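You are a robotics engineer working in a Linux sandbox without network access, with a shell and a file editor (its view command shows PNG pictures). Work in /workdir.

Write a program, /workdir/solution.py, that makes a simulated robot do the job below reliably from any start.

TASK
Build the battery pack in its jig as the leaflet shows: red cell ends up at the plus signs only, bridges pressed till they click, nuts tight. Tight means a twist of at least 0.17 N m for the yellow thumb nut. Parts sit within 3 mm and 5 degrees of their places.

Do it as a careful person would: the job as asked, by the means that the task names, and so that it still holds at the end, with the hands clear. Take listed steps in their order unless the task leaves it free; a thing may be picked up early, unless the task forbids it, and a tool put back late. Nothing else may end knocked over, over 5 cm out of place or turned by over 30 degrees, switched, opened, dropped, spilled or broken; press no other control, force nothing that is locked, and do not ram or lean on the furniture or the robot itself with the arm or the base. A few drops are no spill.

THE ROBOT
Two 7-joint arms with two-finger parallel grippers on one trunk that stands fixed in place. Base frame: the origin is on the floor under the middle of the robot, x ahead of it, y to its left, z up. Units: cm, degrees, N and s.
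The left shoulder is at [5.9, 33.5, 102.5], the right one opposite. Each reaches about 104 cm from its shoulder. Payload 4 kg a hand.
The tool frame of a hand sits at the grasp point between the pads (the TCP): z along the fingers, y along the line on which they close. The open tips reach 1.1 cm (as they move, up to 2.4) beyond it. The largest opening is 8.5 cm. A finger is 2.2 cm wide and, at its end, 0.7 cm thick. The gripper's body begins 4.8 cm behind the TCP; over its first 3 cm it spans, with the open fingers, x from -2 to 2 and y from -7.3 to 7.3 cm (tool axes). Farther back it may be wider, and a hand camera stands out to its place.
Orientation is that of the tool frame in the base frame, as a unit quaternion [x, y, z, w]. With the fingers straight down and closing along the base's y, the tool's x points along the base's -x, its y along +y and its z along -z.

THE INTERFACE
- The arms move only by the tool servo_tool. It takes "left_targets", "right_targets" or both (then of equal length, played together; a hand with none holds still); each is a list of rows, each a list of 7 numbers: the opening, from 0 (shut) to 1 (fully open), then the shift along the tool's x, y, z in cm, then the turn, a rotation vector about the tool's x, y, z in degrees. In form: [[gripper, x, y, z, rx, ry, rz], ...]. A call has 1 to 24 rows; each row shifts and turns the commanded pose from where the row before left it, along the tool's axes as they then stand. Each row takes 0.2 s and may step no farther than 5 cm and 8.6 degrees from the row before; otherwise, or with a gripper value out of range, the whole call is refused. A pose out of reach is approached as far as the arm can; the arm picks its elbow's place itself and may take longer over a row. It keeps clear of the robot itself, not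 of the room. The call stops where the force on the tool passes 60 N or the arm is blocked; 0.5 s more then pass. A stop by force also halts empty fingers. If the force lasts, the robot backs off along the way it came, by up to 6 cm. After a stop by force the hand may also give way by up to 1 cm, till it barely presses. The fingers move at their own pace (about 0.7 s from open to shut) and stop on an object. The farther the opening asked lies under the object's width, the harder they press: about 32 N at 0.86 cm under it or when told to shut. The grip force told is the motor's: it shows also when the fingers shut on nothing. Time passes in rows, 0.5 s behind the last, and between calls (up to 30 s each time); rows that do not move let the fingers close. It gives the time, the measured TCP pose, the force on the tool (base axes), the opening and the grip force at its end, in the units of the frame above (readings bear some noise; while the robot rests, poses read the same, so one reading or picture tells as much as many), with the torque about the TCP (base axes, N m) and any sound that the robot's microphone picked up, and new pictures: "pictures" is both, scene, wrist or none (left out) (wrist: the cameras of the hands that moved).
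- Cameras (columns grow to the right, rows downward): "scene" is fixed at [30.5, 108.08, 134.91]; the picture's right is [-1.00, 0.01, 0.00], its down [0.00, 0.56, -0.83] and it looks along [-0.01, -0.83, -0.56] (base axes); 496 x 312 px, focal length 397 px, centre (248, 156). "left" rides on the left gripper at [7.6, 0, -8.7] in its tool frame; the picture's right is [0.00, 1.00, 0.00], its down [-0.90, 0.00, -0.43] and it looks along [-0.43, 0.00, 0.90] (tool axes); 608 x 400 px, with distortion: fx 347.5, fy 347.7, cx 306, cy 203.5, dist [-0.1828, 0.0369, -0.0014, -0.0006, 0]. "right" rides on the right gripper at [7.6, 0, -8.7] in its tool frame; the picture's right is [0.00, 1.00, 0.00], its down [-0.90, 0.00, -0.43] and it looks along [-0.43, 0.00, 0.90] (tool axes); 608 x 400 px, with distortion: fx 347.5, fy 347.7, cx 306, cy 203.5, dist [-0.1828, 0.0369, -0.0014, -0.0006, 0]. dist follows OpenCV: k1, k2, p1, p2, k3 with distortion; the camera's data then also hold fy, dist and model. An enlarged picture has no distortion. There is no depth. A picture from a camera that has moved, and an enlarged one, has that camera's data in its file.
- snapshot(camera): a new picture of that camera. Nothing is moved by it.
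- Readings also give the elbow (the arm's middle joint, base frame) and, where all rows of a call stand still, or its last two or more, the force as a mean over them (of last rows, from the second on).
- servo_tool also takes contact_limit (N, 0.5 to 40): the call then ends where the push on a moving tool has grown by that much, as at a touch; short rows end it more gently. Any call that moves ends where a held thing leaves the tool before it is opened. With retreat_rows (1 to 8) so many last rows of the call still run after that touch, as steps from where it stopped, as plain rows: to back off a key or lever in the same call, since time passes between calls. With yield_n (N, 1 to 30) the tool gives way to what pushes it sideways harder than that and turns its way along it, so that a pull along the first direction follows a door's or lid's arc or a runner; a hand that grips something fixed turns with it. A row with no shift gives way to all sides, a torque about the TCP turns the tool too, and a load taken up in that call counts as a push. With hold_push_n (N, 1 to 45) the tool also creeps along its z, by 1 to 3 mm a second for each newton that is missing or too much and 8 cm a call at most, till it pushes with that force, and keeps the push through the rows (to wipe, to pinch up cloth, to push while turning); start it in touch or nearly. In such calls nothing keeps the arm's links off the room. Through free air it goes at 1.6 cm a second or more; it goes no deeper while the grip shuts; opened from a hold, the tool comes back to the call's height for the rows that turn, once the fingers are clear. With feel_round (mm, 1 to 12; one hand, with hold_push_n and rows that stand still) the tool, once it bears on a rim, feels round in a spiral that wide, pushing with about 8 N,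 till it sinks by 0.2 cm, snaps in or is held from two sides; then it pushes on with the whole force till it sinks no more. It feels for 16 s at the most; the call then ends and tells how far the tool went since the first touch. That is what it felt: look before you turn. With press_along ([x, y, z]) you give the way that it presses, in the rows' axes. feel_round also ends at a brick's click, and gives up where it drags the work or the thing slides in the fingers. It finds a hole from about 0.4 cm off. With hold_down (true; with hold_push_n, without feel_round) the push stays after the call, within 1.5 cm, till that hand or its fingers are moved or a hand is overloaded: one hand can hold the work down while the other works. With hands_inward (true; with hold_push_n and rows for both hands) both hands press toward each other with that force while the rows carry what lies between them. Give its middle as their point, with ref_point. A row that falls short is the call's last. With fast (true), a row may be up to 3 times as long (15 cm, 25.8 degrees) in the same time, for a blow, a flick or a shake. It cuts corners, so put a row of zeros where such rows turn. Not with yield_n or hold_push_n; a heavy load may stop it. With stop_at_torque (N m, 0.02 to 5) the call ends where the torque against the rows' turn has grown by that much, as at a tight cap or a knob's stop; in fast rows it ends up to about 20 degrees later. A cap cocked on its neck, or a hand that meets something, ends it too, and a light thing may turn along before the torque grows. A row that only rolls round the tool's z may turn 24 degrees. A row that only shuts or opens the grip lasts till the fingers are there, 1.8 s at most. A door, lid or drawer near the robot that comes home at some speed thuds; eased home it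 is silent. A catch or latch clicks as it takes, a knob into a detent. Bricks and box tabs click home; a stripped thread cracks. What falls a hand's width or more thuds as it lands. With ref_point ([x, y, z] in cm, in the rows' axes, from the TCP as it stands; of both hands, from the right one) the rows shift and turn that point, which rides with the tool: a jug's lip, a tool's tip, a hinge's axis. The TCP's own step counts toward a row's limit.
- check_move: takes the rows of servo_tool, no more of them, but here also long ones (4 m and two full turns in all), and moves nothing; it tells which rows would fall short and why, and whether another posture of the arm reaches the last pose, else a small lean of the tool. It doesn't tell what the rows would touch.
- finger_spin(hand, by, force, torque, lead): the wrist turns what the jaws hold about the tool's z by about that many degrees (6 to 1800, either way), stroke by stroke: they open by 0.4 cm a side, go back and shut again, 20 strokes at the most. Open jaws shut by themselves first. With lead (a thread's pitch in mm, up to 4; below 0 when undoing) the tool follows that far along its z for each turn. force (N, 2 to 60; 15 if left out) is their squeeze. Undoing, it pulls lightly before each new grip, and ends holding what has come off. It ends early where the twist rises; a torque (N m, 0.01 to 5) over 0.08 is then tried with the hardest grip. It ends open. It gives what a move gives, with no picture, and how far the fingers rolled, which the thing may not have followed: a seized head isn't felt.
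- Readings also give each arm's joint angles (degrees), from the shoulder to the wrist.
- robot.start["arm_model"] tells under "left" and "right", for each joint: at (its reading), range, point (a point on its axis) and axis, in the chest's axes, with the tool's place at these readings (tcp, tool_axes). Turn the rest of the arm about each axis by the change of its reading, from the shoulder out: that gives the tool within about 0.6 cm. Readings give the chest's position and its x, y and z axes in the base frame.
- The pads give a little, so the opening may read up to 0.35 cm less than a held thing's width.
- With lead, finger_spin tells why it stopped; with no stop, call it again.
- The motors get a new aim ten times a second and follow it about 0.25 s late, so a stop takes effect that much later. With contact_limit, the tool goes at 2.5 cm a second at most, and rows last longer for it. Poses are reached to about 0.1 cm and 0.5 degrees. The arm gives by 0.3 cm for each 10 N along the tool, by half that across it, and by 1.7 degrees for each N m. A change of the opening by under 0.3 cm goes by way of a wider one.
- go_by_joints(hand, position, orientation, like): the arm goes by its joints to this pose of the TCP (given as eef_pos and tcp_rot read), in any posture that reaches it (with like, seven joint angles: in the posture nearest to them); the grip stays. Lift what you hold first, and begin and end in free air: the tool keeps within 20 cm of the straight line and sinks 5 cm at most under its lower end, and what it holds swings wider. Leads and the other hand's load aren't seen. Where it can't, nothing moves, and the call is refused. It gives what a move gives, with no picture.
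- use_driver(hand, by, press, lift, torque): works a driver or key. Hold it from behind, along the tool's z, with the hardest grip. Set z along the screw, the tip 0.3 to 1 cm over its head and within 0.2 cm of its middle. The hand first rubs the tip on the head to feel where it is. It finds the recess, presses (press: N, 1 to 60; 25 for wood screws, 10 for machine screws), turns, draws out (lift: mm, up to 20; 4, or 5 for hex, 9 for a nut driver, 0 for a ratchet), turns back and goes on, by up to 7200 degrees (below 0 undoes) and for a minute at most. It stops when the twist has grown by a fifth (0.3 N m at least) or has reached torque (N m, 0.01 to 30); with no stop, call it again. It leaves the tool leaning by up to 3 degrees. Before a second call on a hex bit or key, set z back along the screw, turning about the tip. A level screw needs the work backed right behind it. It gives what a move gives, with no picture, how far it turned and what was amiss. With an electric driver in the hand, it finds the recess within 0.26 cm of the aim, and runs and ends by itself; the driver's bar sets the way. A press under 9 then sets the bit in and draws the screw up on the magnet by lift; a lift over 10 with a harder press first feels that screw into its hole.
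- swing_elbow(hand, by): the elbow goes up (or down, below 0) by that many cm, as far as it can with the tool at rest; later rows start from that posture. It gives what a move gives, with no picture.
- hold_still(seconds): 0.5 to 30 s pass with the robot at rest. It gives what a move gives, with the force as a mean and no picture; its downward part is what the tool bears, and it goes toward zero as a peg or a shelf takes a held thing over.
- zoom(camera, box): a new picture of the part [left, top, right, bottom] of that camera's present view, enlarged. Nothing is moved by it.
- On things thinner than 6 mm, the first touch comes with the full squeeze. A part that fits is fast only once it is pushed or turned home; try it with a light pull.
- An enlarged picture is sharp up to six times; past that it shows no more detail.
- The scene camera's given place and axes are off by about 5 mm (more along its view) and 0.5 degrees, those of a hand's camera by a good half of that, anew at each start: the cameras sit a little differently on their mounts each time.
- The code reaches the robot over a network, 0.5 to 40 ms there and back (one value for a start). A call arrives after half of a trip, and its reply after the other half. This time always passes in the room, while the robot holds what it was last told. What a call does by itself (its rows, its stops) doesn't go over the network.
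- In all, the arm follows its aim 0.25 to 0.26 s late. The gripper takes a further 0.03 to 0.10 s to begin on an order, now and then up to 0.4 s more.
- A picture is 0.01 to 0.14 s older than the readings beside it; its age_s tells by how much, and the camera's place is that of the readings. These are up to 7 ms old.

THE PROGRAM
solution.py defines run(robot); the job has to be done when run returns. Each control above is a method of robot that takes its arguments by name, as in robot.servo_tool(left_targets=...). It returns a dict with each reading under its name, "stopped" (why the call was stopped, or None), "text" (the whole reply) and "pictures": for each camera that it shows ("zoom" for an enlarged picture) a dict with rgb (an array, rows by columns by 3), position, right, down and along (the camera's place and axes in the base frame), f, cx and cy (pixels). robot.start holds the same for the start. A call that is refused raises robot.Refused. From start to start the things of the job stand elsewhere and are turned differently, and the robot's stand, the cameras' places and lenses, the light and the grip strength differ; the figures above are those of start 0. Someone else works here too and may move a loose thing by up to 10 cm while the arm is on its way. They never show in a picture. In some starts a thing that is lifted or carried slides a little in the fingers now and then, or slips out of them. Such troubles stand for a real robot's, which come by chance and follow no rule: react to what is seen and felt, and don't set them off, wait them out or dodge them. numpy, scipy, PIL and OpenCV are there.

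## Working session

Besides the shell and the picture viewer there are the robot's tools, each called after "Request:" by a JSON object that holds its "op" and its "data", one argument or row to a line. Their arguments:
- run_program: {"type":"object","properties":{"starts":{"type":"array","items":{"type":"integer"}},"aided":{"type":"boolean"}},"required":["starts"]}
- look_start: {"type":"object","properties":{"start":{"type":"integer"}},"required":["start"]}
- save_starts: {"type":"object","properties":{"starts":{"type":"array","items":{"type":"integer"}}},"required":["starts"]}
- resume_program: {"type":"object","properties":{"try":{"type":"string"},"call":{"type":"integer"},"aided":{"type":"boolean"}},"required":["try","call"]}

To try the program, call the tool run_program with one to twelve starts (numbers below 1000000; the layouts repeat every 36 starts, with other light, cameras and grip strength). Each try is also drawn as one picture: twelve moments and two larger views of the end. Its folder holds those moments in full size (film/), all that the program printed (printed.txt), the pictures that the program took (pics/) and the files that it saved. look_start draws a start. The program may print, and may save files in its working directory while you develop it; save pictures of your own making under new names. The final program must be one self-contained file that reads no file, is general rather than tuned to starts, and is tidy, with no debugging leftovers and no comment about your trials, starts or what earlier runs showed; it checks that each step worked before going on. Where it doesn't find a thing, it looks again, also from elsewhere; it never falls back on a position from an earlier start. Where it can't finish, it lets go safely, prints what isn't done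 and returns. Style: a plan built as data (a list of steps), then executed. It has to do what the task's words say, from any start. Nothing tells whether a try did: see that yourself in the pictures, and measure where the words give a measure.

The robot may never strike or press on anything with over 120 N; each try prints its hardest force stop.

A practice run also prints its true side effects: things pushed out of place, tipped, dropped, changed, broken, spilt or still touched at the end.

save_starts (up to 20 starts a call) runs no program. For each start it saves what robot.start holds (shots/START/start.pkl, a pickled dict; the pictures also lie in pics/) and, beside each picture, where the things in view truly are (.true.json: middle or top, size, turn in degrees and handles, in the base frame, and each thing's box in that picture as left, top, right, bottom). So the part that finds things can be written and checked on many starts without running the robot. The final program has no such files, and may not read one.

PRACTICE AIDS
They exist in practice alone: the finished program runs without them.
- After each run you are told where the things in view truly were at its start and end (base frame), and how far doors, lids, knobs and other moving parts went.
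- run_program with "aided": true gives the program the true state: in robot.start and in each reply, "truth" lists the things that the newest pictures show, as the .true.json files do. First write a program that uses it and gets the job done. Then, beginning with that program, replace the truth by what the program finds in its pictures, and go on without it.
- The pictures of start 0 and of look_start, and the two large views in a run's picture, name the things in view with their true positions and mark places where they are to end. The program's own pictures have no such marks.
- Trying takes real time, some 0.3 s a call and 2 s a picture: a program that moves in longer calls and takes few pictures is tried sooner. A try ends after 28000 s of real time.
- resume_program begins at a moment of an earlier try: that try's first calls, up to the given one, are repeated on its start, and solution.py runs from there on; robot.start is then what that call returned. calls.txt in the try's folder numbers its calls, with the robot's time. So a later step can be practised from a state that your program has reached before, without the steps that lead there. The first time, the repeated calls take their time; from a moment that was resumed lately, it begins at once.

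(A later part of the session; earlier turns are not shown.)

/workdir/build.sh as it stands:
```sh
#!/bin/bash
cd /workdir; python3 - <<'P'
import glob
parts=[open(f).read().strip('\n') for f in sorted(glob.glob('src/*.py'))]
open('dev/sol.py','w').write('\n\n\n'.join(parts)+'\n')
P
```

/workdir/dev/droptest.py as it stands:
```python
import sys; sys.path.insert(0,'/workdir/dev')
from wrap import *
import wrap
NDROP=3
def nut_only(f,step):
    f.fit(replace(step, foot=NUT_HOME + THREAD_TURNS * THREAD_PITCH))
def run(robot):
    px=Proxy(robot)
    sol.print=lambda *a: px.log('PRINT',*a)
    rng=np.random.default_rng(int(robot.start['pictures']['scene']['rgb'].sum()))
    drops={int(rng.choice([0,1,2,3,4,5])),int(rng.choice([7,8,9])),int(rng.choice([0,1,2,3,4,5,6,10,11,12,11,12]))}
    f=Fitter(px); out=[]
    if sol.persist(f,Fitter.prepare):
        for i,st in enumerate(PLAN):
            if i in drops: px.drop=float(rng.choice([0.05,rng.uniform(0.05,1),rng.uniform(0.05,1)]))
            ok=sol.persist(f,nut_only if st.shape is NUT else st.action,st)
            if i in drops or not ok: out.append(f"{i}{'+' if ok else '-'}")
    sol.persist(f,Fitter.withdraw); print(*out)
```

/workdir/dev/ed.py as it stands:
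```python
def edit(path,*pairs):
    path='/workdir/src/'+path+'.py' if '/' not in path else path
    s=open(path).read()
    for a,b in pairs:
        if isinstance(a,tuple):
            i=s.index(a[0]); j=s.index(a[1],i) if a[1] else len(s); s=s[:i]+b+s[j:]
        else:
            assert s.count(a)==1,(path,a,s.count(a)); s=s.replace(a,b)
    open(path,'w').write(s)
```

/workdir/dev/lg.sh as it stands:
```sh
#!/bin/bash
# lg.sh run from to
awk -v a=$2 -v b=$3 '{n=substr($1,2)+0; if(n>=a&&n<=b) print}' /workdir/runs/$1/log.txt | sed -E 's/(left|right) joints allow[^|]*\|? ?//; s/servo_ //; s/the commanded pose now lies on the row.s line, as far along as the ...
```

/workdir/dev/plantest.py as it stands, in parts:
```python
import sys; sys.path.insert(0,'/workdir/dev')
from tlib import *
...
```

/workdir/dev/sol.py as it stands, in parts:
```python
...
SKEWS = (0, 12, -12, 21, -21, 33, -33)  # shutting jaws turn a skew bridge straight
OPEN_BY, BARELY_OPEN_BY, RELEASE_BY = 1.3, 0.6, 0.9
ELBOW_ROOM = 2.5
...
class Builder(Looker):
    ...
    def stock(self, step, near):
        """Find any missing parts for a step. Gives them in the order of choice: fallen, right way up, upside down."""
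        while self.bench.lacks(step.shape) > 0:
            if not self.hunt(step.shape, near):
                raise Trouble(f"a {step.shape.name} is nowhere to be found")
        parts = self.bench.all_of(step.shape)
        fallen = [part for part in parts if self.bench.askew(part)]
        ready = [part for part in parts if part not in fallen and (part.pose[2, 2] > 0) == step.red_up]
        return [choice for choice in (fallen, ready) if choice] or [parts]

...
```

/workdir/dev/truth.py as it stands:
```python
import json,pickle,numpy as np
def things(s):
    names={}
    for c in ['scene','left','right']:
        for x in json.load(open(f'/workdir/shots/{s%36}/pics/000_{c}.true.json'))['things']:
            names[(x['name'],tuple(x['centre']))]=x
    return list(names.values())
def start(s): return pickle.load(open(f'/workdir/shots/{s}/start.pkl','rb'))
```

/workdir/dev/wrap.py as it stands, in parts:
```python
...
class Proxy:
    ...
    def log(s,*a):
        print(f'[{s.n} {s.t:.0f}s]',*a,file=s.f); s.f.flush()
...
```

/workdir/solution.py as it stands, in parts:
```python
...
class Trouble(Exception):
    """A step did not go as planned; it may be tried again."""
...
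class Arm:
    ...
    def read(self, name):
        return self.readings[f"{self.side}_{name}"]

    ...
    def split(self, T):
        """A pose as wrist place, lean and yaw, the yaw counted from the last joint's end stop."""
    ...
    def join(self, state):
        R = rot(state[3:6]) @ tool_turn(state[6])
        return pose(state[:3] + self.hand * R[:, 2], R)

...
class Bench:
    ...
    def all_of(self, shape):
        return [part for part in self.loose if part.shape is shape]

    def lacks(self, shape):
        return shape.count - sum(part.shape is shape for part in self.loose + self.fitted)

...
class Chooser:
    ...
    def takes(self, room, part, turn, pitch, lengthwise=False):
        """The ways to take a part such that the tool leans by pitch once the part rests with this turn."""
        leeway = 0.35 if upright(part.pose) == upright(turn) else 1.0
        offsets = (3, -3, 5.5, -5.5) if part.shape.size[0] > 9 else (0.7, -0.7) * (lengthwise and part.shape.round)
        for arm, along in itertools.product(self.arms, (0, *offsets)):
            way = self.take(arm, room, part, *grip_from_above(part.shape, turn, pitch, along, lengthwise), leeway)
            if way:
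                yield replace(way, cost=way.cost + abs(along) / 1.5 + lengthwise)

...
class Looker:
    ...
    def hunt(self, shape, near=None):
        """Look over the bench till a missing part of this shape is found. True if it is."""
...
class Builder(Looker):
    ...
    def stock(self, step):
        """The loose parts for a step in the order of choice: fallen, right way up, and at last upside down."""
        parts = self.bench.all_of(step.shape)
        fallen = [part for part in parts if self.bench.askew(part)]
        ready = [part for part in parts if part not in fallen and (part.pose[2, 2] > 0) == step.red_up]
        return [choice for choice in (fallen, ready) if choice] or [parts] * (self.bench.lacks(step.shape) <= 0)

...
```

```bash
cd /workdir && cat > /tmp/e.py <<'E'
import sys; sys.path.insert(0,'/workdir/dev')
from ed import edit
edit('80_building',(("        while self.bench.lacks(step.shape) > 0:","        fallen = ["),'''        for _ in range(self.bench.lacks(step.shape)):
            self.hunt(step.shape, near)
        parts = self.bench.all_of(step.shape)
        if not parts:
            raise Trouble(f"no {step.shape.name} is to be found")
'''))
edit('60_choose',("        offsets = (3, -3, 5.5, -5.5) if part.shape.size[0] > 9 else (0.7, -0.7) * (lengthwise and part.shape.round)\n",
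"        offsets = BAR_OFFSETS if part.shape.size[0] > 9 else (0.7, -0.7) * (lengthwise and part.shape.round)\n"),
("OPEN_BY, BARELY","BAR_OFFSETS = (3, -3, 5.5, -5.5, 7.5, -7.5)\nOPEN_BY, BARELY"))
s=open('/workdir/dev/droptest.py').read()
s=s.replace("int(rng.choice([0,1,2,3,4,5,6,10,11,12,11,12]))}","int(rng.choice([6,10,11,12])),int(rng.choice(13))}").replace("rng.choice([0.05,rng.uniform(0.05,1),rng.uniform(0.05,1)])","rng.uniform(0.05,0.9)")
s=s.replace("            if i in drops or not ok: out.append(f\"{i}{'+' if ok else '-'}\")\n","            if i in drops or not ok: out.append(f\"{i}{'+' if ok else '-'}\")\n            if not ok: break\n")
open('/workdir/dev/droptest.py','w').write(s)
E
python3 /tmp/e.py && ./build.sh && python3 dev/plantest.py 0 20 && echo "import sys; sys.path.insert(0,'/workdir/dev')
from droptest import run" > solution.py; cat > dev/sumd.sh <<'E'
#!/bin/bash
# drop summary of a batch: dropped part's true pose, and steps
for d in /workdir/runs/$1_*; do python3 - $d <<'P'
import sys,re,ast
d=sys.argv[1]; out=[]; last=0
for l in open(d+'/log.txt'):
    m=re.match(r'\[(\d+) (\d+)s\] (.*)',l)
    if not m: continue
    n,t,x=m.groups()
    if x.startswith('TROUBLE'): out.append(f'\n  {n}:'+x[12:50].replace('slipped out of the fingers','slip'))
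    elif x.startswith('AFTER DROP'):
        L=ast.literal_eval(x[x.index('[('):x.rindex(']')+1]) if '[(' in x else []
        odd=[(c,t) for _,c,_,t in L if 4<t<176 or (t>170 and 'cell' not in x[:17])]
        out.append(f'-> {n} {odd} {x[x.rindex("lacks"):]}')
    elif x.startswith(('DONE','FAILED')):
        w=x.split(); out.append(f"{w[1][:4]}{'+' if w[0]=='DONE' else ' FAILED'}{int(t)-last}" if int(t)-last>45 or w[0]!='DONE' else w[1][:2]); last=int(t)
    elif 'REFUSED' in x: out.append('REFUSED')
print('==',d.split('/')[-1],' '.join(out))
P
done
E
chmod +x dev/sumd.sh; dev/sumd.sh 021
```

```text
0 7 cL cL cL14 cL cL cL sL7 bL bL bL hL nL nL
20 20 cR cR cL cL cL cL sL bL bL>len bL bL22>len bL hL nL nR
== 021_start0 prep+70 
  57:cell slip -> 75 [([46.3, 34.1, 78.7], 90)] lacks 0 0+143 1 2 3 
  203:cell slip -> 221 [] lacks 0 4+66 
  252:cell slip -> 270 [] lacks 0 5+70 6+65 7 8 
  384:bridge slip -> 402 [([50.5, 59.2, 74.9], 5)] lacks 0 9+83 10+48 11 12 wi
== 021_start2 prep+62 0 1 2 3 
  133:cell slip -> 152 [] lacks 0 4+109 5 6 7 
  263:bridge slip -> 282 [] lacks 0 8+108 9+55 10 
  389:nut slip -> 407 [] lacks 0 11+66 12 wi
== 021_start3 prep+66 0 1 
  95:cell slip -> 113 [] lacks 0 2+65 3 
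  164:cell slip -> 182 [] lacks 0 4+68 5 6 7 8 
  294:bridge slip -> 312 [] lacks 0 9+99 10 11 12 wi
== 021_start7 prep+64 
  54:cell slip -> 72 [] lacks 0 0+71 
  103:cell slip -> 121 [] lacks 0 1+64 2 3 4 5 6 7 
  275:bridge slip -> 293 [([71.8, 8.1, 74.9], 180)] lacks 0 8+70 
  349:bridge won't go home 
  396:bridge won't go home 
  439:bridge won't go home 
  482:bridge won't go home 
  527:bridge won't go home 9 FAILED496 10 11 12 wi
```

Request:
{"op": "run_program", "data": {
  "starts": [93,104,105,106,107,109,112,114,118,121,122,127],
  "aided": true
}}

```text
start 93: the program ran to its end; ended at 551 s after 350 calls; force stops 0; side effects: none; picture: runs/023_start93/film.png
truly, at the start (base frame, cm): purple cell middle [83.0, 19.9, 77.4], turned 38.0 degrees; purple cell middle [71.8, 25.8, 77.8], turned -135.0 degrees; purple cell middle [50.8, 13.1, 77.4], turned -111.0 degrees; purple cell middle [67.8, 21.8, 77.8], turned -135.0 degrees; purple cell middle [57.0, 20.6, 77.4], turned 98.0 degrees; purple cell middle [65.8, 19.9, 77.8], turned -135.0 degrees; cell spacer middle [38.2, 2.8, 74.7], turned -130.0 degrees; pack hood middle [49.1, 0.5, 75.1], turned -133.0 degrees; link bridge middle [76.5, 18.8, 74.9], turned 70.0 degrees; link bridge middle [70.7, 15.8, 74.9], turned -117.0 degrees; link bridge middle [82.4, 14.1, 74.9], turned 113.0 degrees; yellow thumb nut middle [50.6, -8.5, 74.9], turned -45.0 degrees; yellow thumb nut middle [49.8, -15.9, 74.9], turned -126.0 degrees; leaflet middle [73.0, -13.5, 87.5], turned -133.0 degrees; pack base middle [65.1, 0.7, 79.9], turned -135.0 degrees
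truly, at the end (base frame, cm): purple cell middle [62.7, -1.7, 78.5], turned 83.0 degrees; purple cell middle [61.0, -3.3, 78.5], turned -165.0 degrees; purple cell middle [65.9, 1.5, 78.5], turned -111.0 degrees; purple cell middle [64.3, -0.1, 78.5], turned -150.0 degrees; purple cell middle [69.2, 4.8, 78.5], turned 64.0 degrees; purple cell middle [67.5, 3.2, 78.5], turned -135.0 degrees; cell spacer middle [57.9, 3.0, 75.0], turned -124.0 degrees; pack hood middle [49.1, 0.5, 75.1], turned -133.0 degrees; link bridge middle [76.5, 18.8, 74.9], turned 70.0 degrees; link bridge middle [70.7, 15.8, 74.9], turned -117.0 degrees; link bridge middle [82.4, 14.1, 74.9], turned 113.0 degrees; yellow thumb nut middle [50.6, -8.5, 74.9], turned -45.0 degrees; yellow thumb nut middle [49.8, -15.9, 74.9], turned -126.0 degrees
0+ 6-

start 104: the program ran to its end; ended at 714 s after 469 calls; force stops 0; side effects: none; picture: runs/023_start104/film.png
truly, at the start (base frame, cm): purple cell middle [65.1, 30.5, 77.4], turned 108.0 degrees; purple cell middle [71.8, 25.8, 77.8], turned -135.0 degrees; purple cell middle [67.4, 13.0, 77.4], turned 70.0 degrees; purple cell middle [67.8, 21.8, 77.8], turned -135.0 degrees; purple cell middle [58.6, 15.1, 77.4], turned -33.0 degrees; purple cell middle [65.8, 19.9, 77.8], turned -135.0 degrees; cell spacer middle [54.4, 20.2, 74.7], turned 50.0 degrees; pack hood middle [54.1, 2.9, 75.1], turned -128.0 degrees; link bridge middle [72.6, 16.8, 74.9], turned -19.0 degrees; link bridge middle [78.4, 10.6, 74.9], turned 4.0 degrees; link bridge middle [83.8, 3.2, 74.9], turned -90.0 degrees; yellow thumb nut middle [47.2, -12.8, 74.9], turned -139.0 degrees; yellow thumb nut middle [41.2, -8.9, 74.9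], turned -30.0 degrees; pack base middle [65.1, 0.7, 79.9], turned -135.0 degrees
truly, at the end (base frame, cm): purple cell middle [62.6, -1.8, 78.6], turned 56.0 degrees; purple cell middle [61.0, -3.3, 78.5], turned -165.0 degrees; purple cell middle [69.2, 4.8, 78.5], turned 130.0 degrees; purple cell middle [64.3, -0.1, 78.5], turned -150.0 degrees; purple cell middle [65.9, 1.5, 78.5], turned -48.0 degrees; purple cell middle [67.5, 3.2, 78.5], turned -135.0 degrees; cell spacer middle [65.1, 0.7, 81.7], turned 45.0 degrees; pack hood middle [65.2, 0.7, 83.1], turned -135.0 degrees; yellow thumb nut middle [59.5, -4.9, 85.3], turned -149.0 degrees; yellow thumb nut middle [70.7, 6.3, 85.3], turned 0.0 degrees
2+ 6+ 7+ 11+

start 105: the program ran to its end; ended at 764 s after 531 calls; force stops 0; side effects: none; picture: runs/023_start105/film.png
truly, at the start (base frame, cm): purple cell middle [50.3, 18.5, 77.4], turned -70.0 degrees; purple cell middle [68.2, 22.3, 77.8], turned -135.0 degrees; purple cell middle [55.3, 14.4, 77.4], turned 143.0 degrees; purple cell middle [64.3, 18.3, 77.8], turned -135.0 degrees; purple cell middle [69.2, 10.6, 77.4], turned 20.0 degrees; purple cell middle [62.3, 16.3, 77.8], turned -135.0 degrees; cell spacer middle [44.2, -3.6, 74.7], turned 37.0 degrees; pack hood middle [60.0, -16.8, 75.1], turned 48.0 degrees; link bridge middle [74.5, 17.3, 74.9], turned -123.0 degrees; link bridge middle [81.2, 4.5, 74.9], turned -100.0 degrees; link bridge middle [87.7, 10.6, 74.9], turned -93.0 degrees; yellow thumb nut middle [46.5, -13.9, 74.9], turned 152.0 degrees; yellow thumb nut middle [41.1, -17.6, 74.9], turned -124.0 degrees; pack base middle [61.5, -2.8, 79.9], turned -135.0 degrees
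truly, at the end (base frame, cm): purple cell middle [57.5, -6.9, 78.5], turned -165.0 degrees; cell spacer middle [61.5, -2.8, 81.7], turned 45.0 degrees; pack hood middle [61.5, -12.5, 76.2], turned 29.0 degrees; link bridge middle [64.8, 0.5, 82.6], turned -135.0 degrees; link bridge middle [61.5, -2.8, 82.6], turned -135.0 degrees; link bridge middle [58.3, -6.0, 82.6], turned -135.0 degrees; yellow thumb nut middle [46.5, -13.9, 74.9], turned 152.0 degrees; yellow thumb nut middle [41.1, -17.6, 74.9], turned -124.0 degrees
1+ 9+ 10-

start 106: the program ran to its end; ended at 884 s after 577 calls; force stops 0; side effects: none; picture: runs/023_start106/film.png
truly, at the start (base frame, cm): purple cell middle [62.7, 16.7, 77.8], turned -135.0 degrees; purple cell middle [64.7, 18.7, 77.8], turned -135.0 degrees; purple cell middle [56.7, 5.5, 77.4], turned 86.0 degrees; purple cell middle [60.7, 14.8, 77.8], turned -135.0 degrees; purple cell middle [47.0, 6.7, 77.4], turned 110.0 degrees; purple cell middle [58.8, 12.8, 77.8], turned -135.0 degrees; cell spacer middle [35.4, -5.0, 74.7], turned -167.0 degrees; pack hood middle [52.8, 19.2, 75.1], turned -150.0 degrees; link bridge middle [65.2, 10.1, 74.9], turned -164.0 degrees; link bridge middle [77.4, 16.8, 74.7], turned 0.0 degrees; link bridge middle [67.5, -9.0, 74.9], turned 176.0 degrees; yellow thumb nut middle [40.6, -16.3, 74.9], turned -48.0 degrees; yellow thumb nut middle [57.7, -24.9, 74.9], turned 5.0 degrees; pack base middle [58.0, -6.4, 79.9], turned -135.0 degrees; leaflet middle [75.6, -28.9, 87.5], turned -131.0 degrees
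truly, at the end (base frame, cm): purple cell middle [55.5, -8.9, 78.6], turned -165.0 degrees; purple cell middle [53.9, -10.5, 78.5], turned -165.0 degrees; purple cell middle [57.2, -7.3, 78.5], turned -76.0 degrees; cell spacer middle [58.0, -6.4, 81.7], turned -135.0 degrees; pack hood middle [58.0, -6.5, 83.1], turned -135.0 degrees; yellow thumb nut middle [63.6, -0.9, 85.3], turned -17.0 degrees; yellow thumb nut middle [52.4, -12.0, 85.3], turned 74.0 degrees
3+ 7+ 12+

start 107: the program ran to its end; ended at 699 s after 469 calls; force stops 0; side effects: none; picture: runs/023_start107/film.png
truly, at the start (base frame, cm): purple cell middle [66.1, 11.5, 77.4], turned 41.0 degrees; purple cell middle [68.2, 22.3, 77.8], turned -135.0 degrees; purple cell middle [49.8, 1.2, 77.4], turned 78.0 degrees; purple cell middle [64.3, 18.3, 77.8], turned -135.0 degrees; purple cell middle [55.4, 5.0, 77.4], turned 174.0 degrees; purple cell middle [62.3, 16.3, 77.8], turned -135.0 degrees; cell spacer middle [43.1, 3.2, 74.7], turned 44.0 degrees; pack hood middle [47.5, -21.1, 75.1], turned -54.0 degrees; link bridge middle [76.7, 8.1, 74.9], turned -116.0 degrees; link bridge middle [72.4, 14.6, 74.9], turned 54.0 degrees; link bridge middle [85.0, 10.8, 74.9], turned -106.0 degrees; yellow thumb nut middle [62.9, -14.5, 74.9], turned -42.0 degrees; yellow thumb nut middle [50.5, -14.2, 74.9], turned 35.0 degrees; pack base middle [61.5, -2.8, 79.9], turned -135.0 degrees; leaflet middle [84.0, -19.8, 87.5], turned -139.0 degrees
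truly, at the end (base frame, cm): purple cell middle [57.4, -6.9, 78.5], turned -166.0 degrees; cell spacer middle [61.5, -2.8, 81.7], turned 45.0 degrees; pack hood middle [61.4, -2.8, 83.1], turned 45.0 degrees; yellow thumb nut middle [55.9, -8.4, 85.3], turned -25.0 degrees; yellow thumb nut middle [67.0, 2.7, 85.3], turned 50.0 degrees
1+ 6+ 8+ 11+

start 109: the program ran to its end; ended at 817 s after 541 calls; force stops 0; side effects: none; picture: runs/023_start109/film.png
truly, at the start (base frame, cm): purple cell middle [61.5, 21.3, 77.4], turned 24.0 degrees; purple cell middle [71.8, 18.7, 77.8], turned -135.0 degrees; purple cell middle [58.5, 16.5, 77.4], turned -57.0 degrees; purple cell middle [67.8, 14.8, 77.8], turned -135.0 degrees; purple cell middle [62.4, 0.2, 77.4], turned 47.0 degrees; purple cell middle [65.8, 12.8, 77.8], turned -135.0 degrees; cell spacer middle [39.1, -6.0, 74.7], turned -129.0 degrees; pack hood middle [52.3, 0.6, 75.1], turned -52.0 degrees; link bridge middle [81.2, 7.1, 74.9], turned -32.0 degrees; link bridge middle [78.1, 12.5, 74.9], turned -121.0 degrees; link bridge middle [90.9, 11.0, 74.7], turned 33.0 degrees; yellow thumb nut middle [51.0, -16.7, 74.9], turned 2.0 degrees; yellow thumb nut middle [56.2, -20.8, 74.9], turned -139.0 degrees; pack base middle [65.1, -6.4, 79.9], turned -135.0 degrees; leaflet middle [79.8, -19.5, 87.5], turned -128.0 degrees
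truly, at the end (base frame, cm): cell spacer middle [65.0, -6.4, 81.7], turned -135.0 degrees; pack hood middle [65.0, -6.4, 83.1], turned -135.0 degrees; link bridge middle [68.3, -3.1, 82.6], turned 45.0 degrees; link bridge middle [65.0, -6.4, 82.6], turned -135.0 degrees; link bridge middle [61.8, -9.6, 82.6], turned -135.0 degrees; yellow thumb nut middle [59.5, -12.0, 85.3], turned 3.0 degrees; yellow thumb nut middle [70.6, -0.8, 85.3], turned 173.0 degrees
5+ 7+ 9+ 11+

start 112: the program ran to its end; ended at 881 s after 546 calls; force stops 0; side effects: none; picture: runs/023_start112/film.png
truly, at the start (base frame, cm): purple cell middle [72.5, 25.7, 77.2], turned -43.0 degrees; purple cell middle [71.8, 18.7, 77.8], turned -135.0 degrees; purple cell middle [63.3, 22.7, 77.4], turned -100.0 degrees; purple cell middle [67.8, 14.8, 77.8], turned -135.0 degrees; purple cell middle [60.8, 15.6, 77.4], turned 146.0 degrees; purple cell middle [65.8, 12.8, 77.8], turned -135.0 degrees; cell spacer middle [40.2, -3.3, 74.7], turned -134.0 degrees; pack hood middle [52.5, -1.5, 75.1], turned -140.0 degrees; link bridge middle [90.4, 15.5, 74.7], turned 112.0 degrees; link bridge middle [81.3, 16.3, 74.9], turned -130.0 degrees; link bridge middle [80.9, -4.1, 74.9], turned 0.0 degrees; yellow thumb nut middle [47.2, -14.4, 74.9], turned 1.0 degrees; yellow thumb nut middle [51.0, -27.3, 74.9], turned -21.0 degrees; pack base middle [65.1, -6.4, 79.9], turned -135.0 degrees; leaflet middle [79.4, -28.0, 87.5], turned -137.0 degrees
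truly, at the end (base frame, cm): cell spacer middle [65.1, -6.4, 81.7], turned -135.0 degrees; pack hood middle [65.1, -6.4, 83.1], turned -135.0 degrees; link bridge middle [61.8, -9.7, 82.6], turned 45.0 degrees; link bridge middle [65.1, -6.4, 82.6], turned -134.0 degrees; link bridge middle [68.4, -3.2, 82.6], turned -135.0 degrees; yellow thumb nut middle [70.6, -0.8, 85.3], turned -64.0 degrees; yellow thumb nut middle [59.5, -12.0, 85.3], turned -6.0 degrees
5+ 7+ 11+

start 114: the program ran to its end; ended at 1672 s after 941 calls; force stops 0; side effects: pack cell5 on the floor; picture: runs/023_start114/film.png
truly, at the start (base frame, cm): purple cell middle [61.3, 6.4, 77.4], turned -98.0 degrees; purple cell middle [64.7, 18.7, 77.8], turned -135.0 degrees; purple cell middle [57.9, 3.6, 77.4], turned -77.0 degrees; purple cell middle [60.7, 14.8, 77.8], turned -135.0 degrees; purple cell middle [42.3, 10.0, 77.4], turned 83.0 degrees; purple cell middle [58.8, 12.8, 77.8], turned -135.0 degrees; cell spacer middle [37.5, -3.9, 74.7], turned 42.0 degrees; pack hood middle [42.6, -11.8, 75.1], turned -128.0 degrees; link bridge middle [76.6, 14.3, 74.9], turned -84.0 degrees; link bridge middle [74.2, 0.1, 74.9], turned 174.0 degrees; link bridge middle [85.4, -2.2, 74.9], turned 124.0 degrees; yellow thumb nut middle [60.4, -15.9, 74.9], turned 77.0 degrees; yellow thumb nut middle [57.1, -22.0, 74.9], turned -62.0 degrees; leaflet middle [74.8, -28.6, 87.5], turned -135.0 degrees; pack base middle [58.0, -6.4, 79.9], turned -135.0 degrees
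truly, at the end (base frame, cm): purple cell middle [58.8, -5.5, 78.5], turned -113.0 degrees; purple cell middle [57.2, -7.2, 78.5], turned -75.0 degrees; purple cell middle [62.0, -2.3, 78.5], turned -32.0 degrees; purple cell middle [60.4, -3.9, 78.5], turned -75.0 degrees; purple cell middle [55.6, -8.8, 78.5], turned 53.0 degrees; purple cell middle [62.9, 31.5, 0.9], turned 96.0 degrees; cell spacer middle [37.5, -3.9, 74.7], turned 42.0 degrees; pack hood middle [42.6, -11.8, 75.1], turned -128.0 degrees; link bridge middle [76.6, 14.3, 74.9], turned -84.0 degrees; link bridge middle [74.2, 0.1, 74.9], turned 174.0 degrees; link bridge middle [85.4, -2.2, 74.9], turned 124.0 degrees; yellow thumb nut middle [60.4, -15.9, 74.9], turned 77.0 degrees; yellow thumb nut middle [57.1, -22.0, 74.9], turned -62.0 degrees
3+ 5-

start 118: the program ran to its end; ended at 873 s after 563 calls; force stops 0; side effects: none; picture: runs/023_start118/film.png
truly, at the start (base frame, cm): purple cell middle [39.9, 57.2, 77.4], turned 15.0 degrees; purple cell middle [32.5, 54.0, 77.8], turned -90.0 degrees; purple cell middle [38.2, 41.6, 77.4], turned 43.0 degrees; purple cell middle [32.5, 48.4, 77.8], turned -90.0 degrees; purple cell middle [26.5, 43.1, 77.4], turned 6.0 degrees; purple cell middle [32.5, 45.6, 77.8], turned -90.0 degrees; cell spacer middle [28.1, 17.8, 74.7], turned -90.0 degrees; pack hood middle [35.5, 24.5, 75.1], turned 81.0 degrees; link bridge middle [54.0, 39.0, 74.9], turned 44.0 degrees; link bridge middle [58.4, 54.9, 74.9], turned 21.0 degrees; link bridge middle [51.7, 45.6, 74.9], turned -119.0 degrees; yellow thumb nut middle [35.1, 6.2, 74.9], turned 24.0 degrees; yellow thumb nut middle [52.2, 16.8, 74.9], turned -128.0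 degrees; pack base middle [45.5, 31.5, 79.9], turned -90.0 degrees; leaflet middle [70.7, 28.7, 87.5], turned -83.0 degrees
truly, at the end (base frame, cm): cell spacer middle [45.5, 31.5, 81.7], turned -90.0 degrees; pack hood middle [45.5, 31.6, 83.1], turned 90.0 degrees; yellow thumb nut middle [45.4, 23.7, 85.3], turned 53.0 degrees; yellow thumb nut middle [45.5, 39.5, 85.3], turned -98.0 degrees; brown return box left back ear middle [40.5, -77.8, 74.1], turned to 0.0 degrees (shut 90.0, open 0.0); brown return box left side middle [29.4, -77.8, 74.1], turned to 0.0 degrees (shut 90.0, open 0.0); brown return box left front ear middle [18.1, -77.8, 74.1], turned to -0.0 degrees (shut 90.0, open 0.0); brown return box left lid wing middle [51.6, -78.8, 74.1], turned to 0.0 degrees (shut 90.0, open 0.0); brown return box back wall middle [40.6, -90.5, 74.1], turned to -0.0 degrees (shut 90.0, open 0.0); brown return box middle [29.4, -90.5, 74.1], turned -90.0 degrees; amplifier board middle [54.9, 85.5, 77.3], turned -90.0 degrees
truly, parts that move: brown return box left back ear turns from 90 (shut) to 0 (open) degrees: 0 at the start, 0 to 0 on the way, 0 at the end; brown return box left side turns from 90 (shut) to 0 (open) degrees: 0 at the start, 0 to 0 on the way, 0 at the end; brown return box left front ear turns from 90 (shut) to 0 (open) degrees: -0 at the start, -0 to -0 on the way, -0 at the end; brown return box left lid wing turns from 90 (shut) to 0 (open) degrees: 0 at the start, 0 to 0 on the way, 0 at the end; brown return box back wall turns from 90 (shut) to 0 (open) degrees: -0 at the start, -0 to -0 on the way, -0 at the end
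2+ 5+ 6+ 8+

start 121: the program ran to its end; ended at 1087 s after 696 calls; force stops 0; side effects: none; picture: runs/023_start121/film.png
truly, at the start (base frame, cm): purple cell middle [52.7, 19.5, 77.4], turned -72.0 degrees; purple cell middle [68.2, 22.3, 77.8], turned -135.0 degrees; purple cell middle [60.3, 22.0, 77.4], turned -153.0 degrees; purple cell middle [64.3, 18.3, 77.8], turned -135.0 degrees; purple cell middle [49.6, 14.4, 77.4], turned 4.0 degrees; purple cell middle [62.3, 16.3, 77.8], turned -135.0 degrees; cell spacer middle [33.8, -6.8, 74.7], turned 129.0 degrees; pack hood middle [49.3, 0.1, 75.1], turned 42.0 degrees; link bridge middle [74.2, -1.1, 74.9], turned 7.0 degrees; link bridge middle [78.0, 8.5, 74.9], turned -147.0 degrees; link bridge middle [87.6, 0.2, 74.9], turned -100.0 degrees; yellow thumb nut middle [49.4, -16.4, 74.9], turned 112.0 degrees; yellow thumb nut middle [50.2, -23.2, 74.9], turned 34.0 degrees; pack base middle [61.5, -2.8, 79.9], turned -135.0 degrees; leaflet middle [75.4, -24.5, 87.5], turned -138.0 degrees
truly, at the end (base frame, cm): purple cell middle [65.5, 1.2, 78.5], turned -12.0 degrees; purple cell middle [64.0, -0.5, 78.5], turned -180.0 degrees; purple cell middle [59.0, -5.4, 78.5], turned 135.0 degrees; purple cell middle [57.4, -7.0, 78.5], turned 89.0 degrees; purple cell middle [62.3, -2.0, 78.5], turned -11.0 degrees; cell spacer middle [61.5, -2.9, 81.7], turned -135.0 degrees; pack hood middle [52.6, 3.6, 75.1], turned 31.0 degrees; link bridge middle [64.7, 0.4, 82.6], turned 45.0 degrees; link bridge middle [61.5, -2.9, 82.6], turned -135.0 degrees; link bridge middle [58.2, -6.2, 82.6], turned 46.0 degrees; yellow thumb nut middle [49.4, -16.4, 74.9], turned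 112.0 degrees; yellow thumb nut middle [50.2, -23.2, 74.9], turned 34.0 degrees
3+ 5+ 9+ 10-

start 122: the program ran to its end; ended at 687 s after 444 calls; force stops 0; side effects: none; picture: runs/023_start122/film.png
truly, at the start (base frame, cm): purple cell middle [51.5, 10.3, 77.4], turned -3.0 degrees; purple cell middle [64.7, 11.7, 77.8], turned -135.0 degrees; purple cell middle [44.6, -6.2, 77.4], turned 24.0 degrees; purple cell middle [60.7, 7.7, 77.8], turned -135.0 degrees; purple cell middle [49.4, 3.7, 77.4], turned 12.0 degrees; purple cell middle [58.8, 5.7, 77.8], turned -135.0 degrees; cell spacer middle [33.1, -12.5, 74.7], turned 56.0 degrees; pack hood middle [42.0, -19.0, 75.1], turned -128.0 degrees; link bridge middle [70.4, 3.9, 74.9], turned -169.0 degrees; link bridge middle [64.2, 2.8, 74.9], turned -48.0 degrees; link bridge middle [73.5, -2.8, 74.9], turned 95.0 degrees; yellow thumb nut middle [47.2, -26.1, 74.9], turned 52.0 degrees; yellow thumb nut middle [50.1, -29.1, 74.9], turned -140.0 degrees; pack base middle [58.0, -13.4, 79.9], turned -135.0 degrees; leaflet middle [77.0, -27.4, 87.5], turned -135.0 degrees
truly, at the end (base frame, cm): purple cell middle [55.5, -15.9, 78.5], turned -33.0 degrees; purple cell middle [53.8, -17.5, 78.5], turned -76.0 degrees; purple cell middle [57.1, -14.3, 78.5], turned -150.0 degrees; cell spacer middle [57.9, -13.5, 81.7], turned 45.0 degrees; pack hood middle [57.8, -13.4, 83.1], turned -135.0 degrees; link bridge middle [57.9, -13.5, 82.6], turned -135.0 degrees; link bridge middle [61.1, -10.2, 82.6], turned -135.0 degrees; yellow thumb nut middle [63.5, -7.9, 85.3], turned 68.0 degrees; yellow thumb nut middle [52.3, -19.0, 85.3], turned 127.0 degrees
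0+ 9+ 11+

start 127: the program ran to its end; ended at 895 s after 607 calls; force stops 0; side effects: none; picture: runs/023_start127/film.png
truly, at the start (base frame, cm): purple cell middle [72.6, 10.2, 77.4], turned 28.0 degrees; purple cell middle [68.2, 22.3, 77.8], turned -135.0 degrees; purple cell middle [59.7, 3.9, 77.4], turned 130.0 degrees; purple cell middle [64.3, 18.3, 77.8], turned -135.0 degrees; purple cell middle [60.7, 8.7, 77.4], turned -150.0 degrees; purple cell middle [62.3, 16.3, 77.8], turned -135.0 degrees; cell spacer middle [39.6, 3.1, 74.7], turned -144.0 degrees; pack hood middle [47.0, -3.0, 75.1], turned -123.0 degrees; link bridge middle [76.9, 19.9, 74.9], turned -161.0 degrees; link bridge middle [80.6, 14.7, 74.9], turned -178.0 degrees; link bridge middle [83.3, 0.3, 74.9], turned -113.0 degrees; yellow thumb nut middle [65.2, -19.2, 74.9], turned 134.0 degrees; yellow thumb nut middle [71.4, -12.1, 74.9], turned 25.0 degrees; pack base middle [61.5, -2.8, 79.9], turned -135.0 degrees
truly, at the end (base frame, cm): purple cell middle [57.5, -6.9, 78.5], turned 178.0 degrees; cell spacer middle [61.6, -2.9, 81.7], turned -135.0 degrees; pack hood middle [61.6, -2.9, 83.1], turned -135.0 degrees; yellow thumb nut middle [56.0, -8.5, 84.7], turned 93.0 degrees; yellow thumb nut middle [67.1, 2.7, 85.3], turned 56.0 degrees
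2+ 9+ 11+ 12+
```

```bash
cd /workdir; dev/sumd.sh 023
```

```text
== 023_start104 prep+74 0 1 
  96:cell slip -> 114 [([62.0, 31.5, 75.1], 94)] lacks 0 2+110 3 4 5 
  228:spacer slip -> 246 [] lacks 0 6+69 
  277:bridge slip -> 295 [] lacks 0 7+67 8 9+53 10 
  404:nut slip -> 423 [] lacks 0 11+79 12 wi
== 023_start105 prep+65 
  54:cell slip -> 73 [] lacks 0 0+83 
  104:cell slip -> 122 [([55.9, 13.7, 77.5], 15)] lacks 0 1+95 2 3 4 5 6 
  271:bridge slip -> 289 [([87.7, 10.6, 74.9], 5)] lacks 0 7+68 8+52 
  358:bridge slip -> 376 [] lacks 0 9+93 
  426:hood slip -> 444 [([61.5, -12.5, 76.2], 90)] lacks 0 
  459:and can get at the hood 
  476:and can get at the hood 
  493:and can get at the hood 
  510:and can get at the hood 10 FAILED161 wi
== 023_start106 prep+66 0 1 2 
  116:cell slip -> 233 [] lacks 1 3+300 4 5 6 
  362:bridge slip -> 380 [] lacks 0 7+65 8 9 10 11 
  494:nut slip -> 512 [([59.5, -30.4, 75.4], 90)] lacks 0 12+141 wi
== 023_start107 prep+64 0 
  75:cell slip -> 93 [([55.0, 5.2, 75.1], 90)] lacks 0 1+111 2 3 4 5 
  226:spacer slip -> 244 [] lacks 0 6+68 7 
  295:bridge slip -> 313 [] lacks 0 8+68 9+50 10 
  402:nut slip -> 421 [] lacks 0 11+83 12+46 wi
== 023_start109 prep+66 0 1 2 3 4 
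  156:cell slip -> 174 [([76.1, 5.7, 75.1], 90)] lacks 0 5+151 6 
  265:bridge slip -> 283 [] lacks 0 7+81 8+55 
  352:bridge slip -> 370 [([87.4, 13.4, 75.0], 90)] lacks 0 9+124 10+61 
  479:nut slip -> 497 [] lacks 0 11+62 12 wi
== 023_start112 prep+66 0 1 2 3 4 
  156:cell slip -> 174 [([75.6, 4.3, 75.1], 90)] lacks 0 5+151 6 
  263:bridge slip -> 281 [([81.3, 16.3, 74.9], 5), ([75.8, -8.6, 75.2], 90)] lacks 0 7+230 8+60 9+53 10 
  484:nut slip -> 502 [] lacks 0 11+65 12 wi
== 023_start114 prep+65 0 1 2 
  114:cell slip 
  185:right hand fell short: out of reach 3+354 4+193 
  492:ell is to be found 
  581:ell is to be found 
  670:ell is to be found 
  759:ell is to be found 
  848:ell is to be found 5 FAILED964 wi
== 023_start118 prep+71 0 1 
  97:cell slip -> 115 [([35.4, 37.7, 75.1], 90)] lacks 0 
  126:hood slip -> 144 [] lacks 0 
  162:cell slip -> 180 [([35.4, 37.3, 75.1], 90)] lacks 0 
  210:left hand fell short: out of reach 2+258 3 4 
  294:cell slip -> 312 [([44.0, 49.2, 75.1], 90)] lacks 0 
  332:left hand fell short: out of reach 5+119 
  368:spacer slip -> 386 [] lacks 0 6+72 7 
  438:bridge slip -> 456 [] lacks 0 8+63 9 10 11 12 wi
== 023_start121 prep+66 0 1 
  95:cell slip -> 113 [([58.3, 19.8, 75.1], 90)] lacks 0 
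  143:cell slip -> 161 [([76.2, 15.9, 75.1], 90)] lacks 0 2+211 
  230:cell slip -> 248 [] lacks 0 3+68 4 
  299:cell slip -> 317 [([65.1, 10.2, 75.1], 90)] lacks 0 
  346:cell slip -> 364 [([71.9, 19.3, 75.1], 90)] lacks 0 5+225 6 7 8 
  496:bridge slip -> 514 [([84.5, 7.7, 74.9], 180)] lacks 0 9+153 
  591:hood slip -> 609 [([52.6, 3.6, 75.1], 180)] lacks 0 
  624:and can get at the hood 
  641:and can get at the hood 
  658:and can get at the hood 
  675:and can get at the hood 10 FAILED170 wi
== 023_start122 prep+64 
  54:cell slip -> 72 [([49.6, -7.4, 75.1], 90)] lacks 0 0+132 1 2 3 4 5 6 7 8 
  294:bridge slip -> 312 [] lacks 0 9+77 10 
  363:nut slip -> 381 [([65.2, -24.2, 75.1], 24)] lacks 0 11+95 12 wi
== 023_start127 
  9:left hand fell short: out of reach prep+104 0 1 
  109:cell slip -> 127 [] lacks 0 2+74 3 4 
  198:cell slip -> 216 [([63.9, 10.7, 75.1], 90)] lacks 0 5+148 6+79 
  364:bridge won't go home 7+82 8 
  427:bridge slip -> 445 [] lacks 0 9+96 10 
  515:nut slip -> 533 [] lacks 0 11+69 
  564:nut slip -> 582 [([59.0, -21.1, 74.9], 180)] lacks 0 12+64 wi
== 023_start93 prep+64 
  55:cell slip -> 73 [([59.8, 25.9, 75.1], 90)] lacks 0 0+116 1 2 3 4 5 
  244:spacer slip -> 262 [([57.9, 3.0, 75.0], 171)] lacks 0 
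  277:and can get at the spacer 
  294:and can get at the spacer 
  311:and can get at the spacer 
  328:and can get at the spacer 6 FAILED218 wi
```

```bash
cd /workdir && dev/lg.sh 023_start127 1 14 | cut -c1-330; echo; dev/lg.sh 023_start118 204 214 "" 400 | cut -c1-400; echo;  dev/lg.sh 023_start118 329 333 "" 400; echo; dev/lg.sh 023_start114 181 186 "" 400; grep -h "out of reach" runs/023_start127/log.txt | head -2
```

```text
[1 2s] prepare>survey>find_base r 5 [42.52,-20.38,120.1] F [-1.1,0.1,0.1] g 8.52 0.1 
[3 3s] prepare>survey>find_base snapshot right pic 1
[4 8s] prepare>survey>find_base r 24 [35.61,-60.16,108.91] F [0.1,-0.1,0.1] g 8.52 0.0 
[5 9s] prepare>survey>find_base r 3 [35.02,-64.07,107.85] F [-0.6,-0.2,0.6] g 8.52 0.0 
[6 11s] prepare>survey>find_base l 5 [42.59,20.42,120.0] F [0.5,-0.3,-1.3] g 8.52 0.1 
[8 12s] prepare>survey>find_base snapshot left pic 2
[9 18s] prepare>survey>find_base>travel l 10 [48.7,7.15,110.75] F [0.1,-0.5,-0.2] g 8.52 0.0 left hand out of reach,approached as far as the arm can: row 6 (row 6: joint 1 at its end (1 is at the shoulder); short by 4.1 cm and 1.0
[9 18s] PRINT Trouble: the left hand fell short: out of reach.
[9 18s] TROUBLE the left hand fell short: out of reach
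[10 19s] recover l 1 [48.69,7.18,110.77] F [0.5,-0.4,-0.4] g 8.52 0.1 
[11 30s] recover>unwind l go_by_ 0 {position: [35.0,64.0,108.0],like: [-46,16,0,80,0,84,0],orientation: [0.9205048534524404,0.39073112848927377,0.0,0.0]} [35.03,64.01,107.97] F [-0.3,-0.1,0.0] g 8.52 0.0 
[12 35s] prepare>survey>find_base r 24 [43.59,-23.76,118.79] F [0.1,0.1,-0.1] g 8.52 0.1 
[13 36s] prepare>survey>find_base r 3 [42.39,-20.32,119.91] F [0.2,0.3,0.6] g 8.52 0.1 

[204 339s] approach>follow_part>look snapshot left pic 48
[205 340s] take l 2 [41.59,51.84,79.43] F [0.7,0.3,0.3] g 3.03 0.1 
[206 342s] take l 7 {cl: 4} [42.3,50.77,77.11] F [-0.1,0.4,-0.2] g 3.1 0.0 
[207 343s] take>grip l 1 [42.29,50.77,77.1] F [-0.5,0.3,0.2] g 1.78 22.8 
[208 345s] take l 3 [42.31,50.84,79.62] F [-0.3,0.2,-0.4] g 1.78 22.9 
[209 350s] put>travel l 24 [51.16,33.95,95.64] F [0.2,0.0,-0.2] g 1.78 22.5 
[210 352s] put>travel l 17 [56.45,22.24,103.78] F [-0.1,-0.4,0.0] g 1.78 23.2 left hand out of reach,approached as far as the arm can: row 7 (row 7: joint 6 at its end (1 is at the shoulder); short by 0.4 cm and 1.0 degrees)
[210 352s] PRINT Trouble: the left hand fell short: out of reach.
[210 352s] TROUBLE the left hand fell short: out of reach
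[211 353s] recover l 3 [56.57,22.08,105.37] F [-1.2,0.2,-0.6] g 1.78 23.2 left hand out of reach,approached as far as the arm can: row 3 (row 3: joint 6 at its end (1 is at the shoulder); short by 0.7 cm and 1.0 degrees)
[212 356s] recover>set_aside>put>travel l 11 [56.6,22.07,83.35] F [0.2,0.1,-0.7] g 1.78 22.5 
[214 357s] recover>set_aside>put>check_grip snapshot left pic 49
[214 357s] LOAD slid cell pitch 61 fit [0. 0.02 0.1 ] turn 0.0 e 0.95 true [0. 0.02 0.17] 0
[214 357s] LOAD full cell pitch 61 fit [-0.03 0.02 0.08] turn 0.3 e 0.95 true [0. 0.02 0.17] 0

[329 533s] put l 10 {cl: 4} [52.01,57.93,80.56] F [0.0,-0.3,0.3] g 1.8 21.9 stopped in row 6 : TOUCH; 
[330 534s] let_go>grip l 1 [52.01,57.93,80.56] F [0.2,-0.5,0.7] g 2.9 0.0 
[331 536s] let_go l 5 [51.97,61.71,82.64] F [-0.4,-0.3,0.5] g 2.9 0.1 
[332 538s] approach>travel l 15 [52.03,62.0,85.91] F [0.2,-0.1,-0.6] g 3.1 0.0 left hand out of reach,approached as far as the arm can: row 3 (row 3: joint 6 at its end (1 is at the shoulder); short by 1.9 cm and 1.0 degrees)
[332 538s] PRINT Trouble: the left hand fell short: out of reach.
[332 538s] TROUBLE the left hand fell short: out of reach
[333 539s] recover>grip l 1 [52.04,61.98,85.9] F [-0.1,-0.2,-0.3] g 3.97 0.1 

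[181 286s] recover>hunt>tour>view_at>travel l 10 [61.06,27.63,89.76] F [-0.2,-0.2,0.9] g 8.52 0.1 
[183 287s] recover>hunt>tour>view_at snapshot left pic 47
[184 292s] recover>hunt>tour>view_at>travel>travel l 22 [35.09,63.87,107.94] F [0.0,-0.2,-0.7] g 8.52 0.2 
[185 295s] recover>hunt>tour>view_at>travel r 15 [38.42,-24.98,94.27] F [0.0,0.3,-1.2] g 8.52 0.1 right hand out of reach,approached as far as the arm can: row 11 (row 11: joint 6,7 at its end (1 is at the shoulder); short by 0.5 cm and 0.0 degrees)
[185 295s] PRINT Trouble: the right hand fell short: out of reach.
[185 295s] TROUBLE the right hand fell short: out of reach
[186 296s] recover r 4 [38.53,-24.99,94.72] F [0.4,0.1,0.4] g 8.52 0.1 right hand out of reach,approached as far as the arm can: row 1 (row 1: joint 6,7 at its end (1 is at the shoulder); short by 2.6 cm and 0.0 degrees)
[9 18s] prepare>survey>find_base>travel l servo_ 10  [48.7, 7.15, 110.75] F [0.1, -0.5, -0.2] M [0.0, 0.03, 0.01] g 8.52 0.0 left hand out of reach, approached as far as the arm can: row 6 (row 6: joint 1 at its end (1 is at the shoulder); short by 4.1 cm and 1.0 degrees)
[9 18s] PRINT Trouble: the left hand fell short: out of reach.
```

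```bash
cd /workdir && dev/lg.sh 023_start118 116 127 | cut -c1-180; dev/lg.sh 023_start118 155 162| cut -c1-180; echo; dev/lg.sh 023_start121 138 143| cut -c1-180;  dev/lg.sh 023_start121 227 230| cut -c1-180; dev/lg.sh 023_start121 340 346| cut -c1-180; echo; dev/lg.sh 023_start127 336 366 | cut -c1-180 | grep -v snapshot
```

```text
[116 190s] approach>travel l 7 [35.56,24.58,83.24] F [-0.7,0.4,-0.3] g 5.31 0.1 
[118 191s] approach>follow_part>look snapshot left pic 29
[119 193s] approach l 3 {cl: 6} [35.46,24.62,79.35] F [-0.1,-0.2,0.4] g 5.31 0.1 
[121 194s] approach>follow_part>look snapshot left pic 30
[122 195s] take l 2 [35.4,24.46,78.62] F [-0.7,-0.1,-0.3] g 5.31 0.1 
[123 197s] take l 5 {cl: 4} [35.49,24.45,76.97] F [-0.1,-0.4,0.7] g 5.31 0.0 
[124 199s] take>grip l 1 [35.53,24.48,76.98] F [-0.2,-0.5,0.6] g 3.96 22.3 
[125 200s] take l 3 [35.41,24.42,79.44] F [-0.4,-0.3,-0.5] g 3.96 22.7 
[126 203s] put>travel l 24 [42.03,16.08,89.5] F [0.2,-1.1,0.0] g 0.0 18.4 heard: thud | stopped in row 14 : the held thing left the tool; the commanded pose is now the measured one
[126 203s] PRINT Trouble: the hood slipped out of the fingers.
[126 203s] TROUBLE the hood slipped out of the fingers
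[127 204s] recover>grip l 1 [41.93,16.2,89.47] F [-0.6,-0.3,0.8] g 0.0 18.4 
[155 265s] approach l 3 {cl: 6} [35.67,37.81,79.91] F [0.2,0.0,-0.3] g 7.13 0.0 
[157 266s] approach>follow_part>look snapshot left pic 38
[158 267s] take l 2 [35.69,37.67,79.31] F [-0.4,0.5,0.4] g 7.13 0.0 
[159 269s] take l 7 {cl: 4} [35.8,37.85,76.87] F [0.3,0.6,-0.1] g 7.13 0.0 
[160 271s] take>grip l 1 [35.77,37.85,76.88] F [0.0,-0.4,-0.2] g 6.49 22.8 
[161 272s] take l 3 [35.91,37.83,79.34] F [1.0,-0.7,0.1] g 5.42 1.3 
[162 273s] put>travel l 24 [35.73,37.86,79.29] F [-0.8,-0.6,0.0] g 0.0 18.3 stopped in row 1 : the held thing left the tool; the commanded pose is now the measured one
[162 273s] PRINT Trouble: the cell slipped out of the fingers.
[162 273s] TROUBLE the cell slipped out of the fingers

[138 214s] approach>follow_part>look snapshot left pic 33
[139 215s] take l 2 [72.08,16.19,83.52] F [0.2,-0.6,0.6] g 3.07 0.0 
[140 217s] take l 7 {cl: 4} [72.17,16.13,81.12] F [0.0,0.4,-0.2] g 3.07 0.1 
[141 218s] take>grip l 1 [72.16,16.14,81.13] F [0.2,-0.5,0.6] g 1.8 21.6 
[142 219s] take l 3 [72.08,16.22,83.6] F [0.9,0.2,-1.7] g 1.8 21.6 
[143 221s] put>travel l 23 [72.07,16.08,93.5] F [0.0,-0.2,-0.6] g 0.0 17.8 stopped in row 8 : the held thing left the tool; the commanded pose is now the measured one
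[143 221s] PRINT Trouble: the cell slipped out of the fingers.
[143 221s] TROUBLE the cell slipped out of the fingers
[227 355s] take l 7 {cl: 4} [62.33,16.37,81.49] F [0.6,-0.1,-0.4] g 3.06 0.1 
[228 356s] take>grip l 1 [62.3,16.38,81.48] F [-0.8,-0.7,1.7] g 1.81 21.7 
[229 357s] take l 3 [62.34,16.44,83.98] F [0.0,0.7,0.0] g 1.81 22.4 
[229 357s] FAKE DROP at row 6
[230 360s] put>travel l 10 [62.76,11.19,93.67] F [0.3,-0.3,0.1] g 0.01 17.4 the held thing left the tool; the commanded pose is now the measured one
[230 360s] PRINT Trouble: the cell slipped out of the fingers.
[230 360s] TROUBLE the cell slipped out of the fingers
[341 526s] approach>follow_part>look snapshot left pic 75
[342 528s] take l 2 [72.21,17.89,79.24] F [-0.9,-0.2,-0.5] g 3.08 0.0 
[343 531s] take l 9 {cl: 4} [72.38,15.44,76.91] F [0.5,1.0,-0.8] g 3.08 0.1 
[344 532s] take>grip l 1 [72.37,15.45,76.88] F [0.6,-0.3,0.2] g 1.81 21.2 
[345 533s] take l 3 [72.32,15.43,79.4] F [-0.6,-0.3,0.2] g 1.81 22.0 
[346 538s] put>travel l 24 [70.72,14.83,86.48] F [0.2,0.7,-0.6] g 0.03 17.6 heard: thud | stopped in row 24 : the held thing left the tool; the commanded pose is now the measured o
[346 538s] PRINT Trouble: the cell slipped out of the fingers.
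[346 538s] TROUBLE the cell slipped out of the fingers

[336 537s] approach l 3 {cl: 6} [76.87,19.81,79.19] F [0.3,0.7,0.3] g 3.31 0.0 
[339 539s] take l 2 [76.78,19.87,78.58] F [0.1,0.1,-0.5] g 3.31 0.0 
[340 541s] take l 4 {cl: 4} [76.83,19.94,77.31] F [0.0,0.3,-0.1] g 3.31 0.0 
[341 542s] take>grip l 1 [76.83,19.95,77.31] F [-0.3,0.4,-0.2] g 1.99 31.7 
[342 543s] take l 3 [76.89,19.87,79.79] F [0.7,-0.2,0.1] g 1.99 31.3 
[343 548s] put>travel l 20 [64.76,0.29,87.56] F [0.4,0.6,-0.7] g 1.99 31.3 
[345 549s] LOAD slid bridge pitch 1 fit [-0. 0.06 0.12] turn 0.0 e 0.86 true [-0. 0.02 -0.05] 4
[345 549s] LOAD full bridge pitch 1 fit [-0.01 0.07 0.13] turn -3.1 e 0.89 true [-0. 0.02 -0.05] 4
[346 550s] put l 3 {cl: 4} [64.78,0.28,86.53] F [0.0,-0.4,-0.1] g 1.99 31.1 
[347 551s] put l 2 {cl: 4} [64.77,0.36,86.05] F [-1.1,0.7,-0.3] g 1.99 31.8 
[348 553s] put l 8 {cl: 4} [64.78,0.33,85.12] F [0.5,0.3,0.6] g 1.99 32.1 stopped in row 7 : TOUCH; 
[349 554s] put l 6 {hold_push_n: 15} [64.86,0.3,85.04] F [-3.1,1.5,15.6] g 1.99 31.7 
[350 556s] put l 3 [64.67,0.37,85.52] F [-0.9,-0.5,-0.7] g 1.99 31.6 
[352 556s] LOAD slid bridge pitch 0 fit [0. 0.06 0.11] turn 0.0 e 0.72 true [-0.08 0.06 -0.08] 4
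[352 556s] LOAD full bridge pitch 0 fit [-0.06 0.06 0.12] turn -3.3 e 0.84 true [-0.08 0.06 -0.08] 4
[353 558s] put l 2 {cl: 4} [64.68,0.37,86.27] F [0.4,0.2,-0.2] g 1.99 32.1 
[354 558s] put l 2 {cl: 4} [64.75,0.34,85.87] F [-0.1,0.2,-0.1] g 1.99 32.0 
[355 560s] put l 7 {cl: 4} [64.79,0.3,85.1] F [-0.5,0.6,1.8] g 1.99 32.0 stopped in row 6 : TOUCH; 
[356 562s] put l 6 {hold_push_n: 15} [64.83,0.28,85.04] F [-2.7,1.3,15.2] g 1.99 32.0 
[357 563s] put l 3 [64.66,0.48,85.6] F [0.3,-0.6,-0.4] g 1.99 32.1 
[359 564s] LOAD slid bridge pitch 0 fit [0. 0.06 0.15] turn 0.0 e 0.79 true [-0.02 0.01 -0.03] 4
[359 564s] LOAD full bridge pitch 0 fit [-0.03 0.07 0.13] turn -3.2 e 0.86 true [-0.02 0.01 -0.03] 4
[360 565s] put l 2 {cl: 4} [64.73,0.42,86.15] F [0.5,-0.5,0.1] g 1.99 31.7 
[361 566s] put l 1 {cl: 4} [64.68,0.33,85.89] F [0.5,0.6,0.4] g 1.99 31.3 
[362 568s] put l 8 {cl: 4} [64.76,0.33,85.1] F [0.2,-0.6,0.0] g 1.99 31.3 stopped in row 6 : TOUCH; 
[363 569s] put l 6 {hold_push_n: 15} [64.81,0.3,85.04] F [-2.5,2.1,14.5] g 1.99 32.1 
[364 570s] put l 3 [64.66,0.42,85.52] F [0.6,0.1,-0.2] g 1.99 31.6 
[364 570s] PRINT Trouble: the bridge wont go home.
[364 570s] TROUBLE the bridge wont go home
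[365 572s] recover l 3 [64.7,0.39,88.08] F [0.1,1.0,0.6] g 1.99 31.8 
[366 576s] recover>set_aside>put>travel l 17 [67.9,11.99,79.63] F [0.0,0.5,-0.3] g 1.99 31.8 
```

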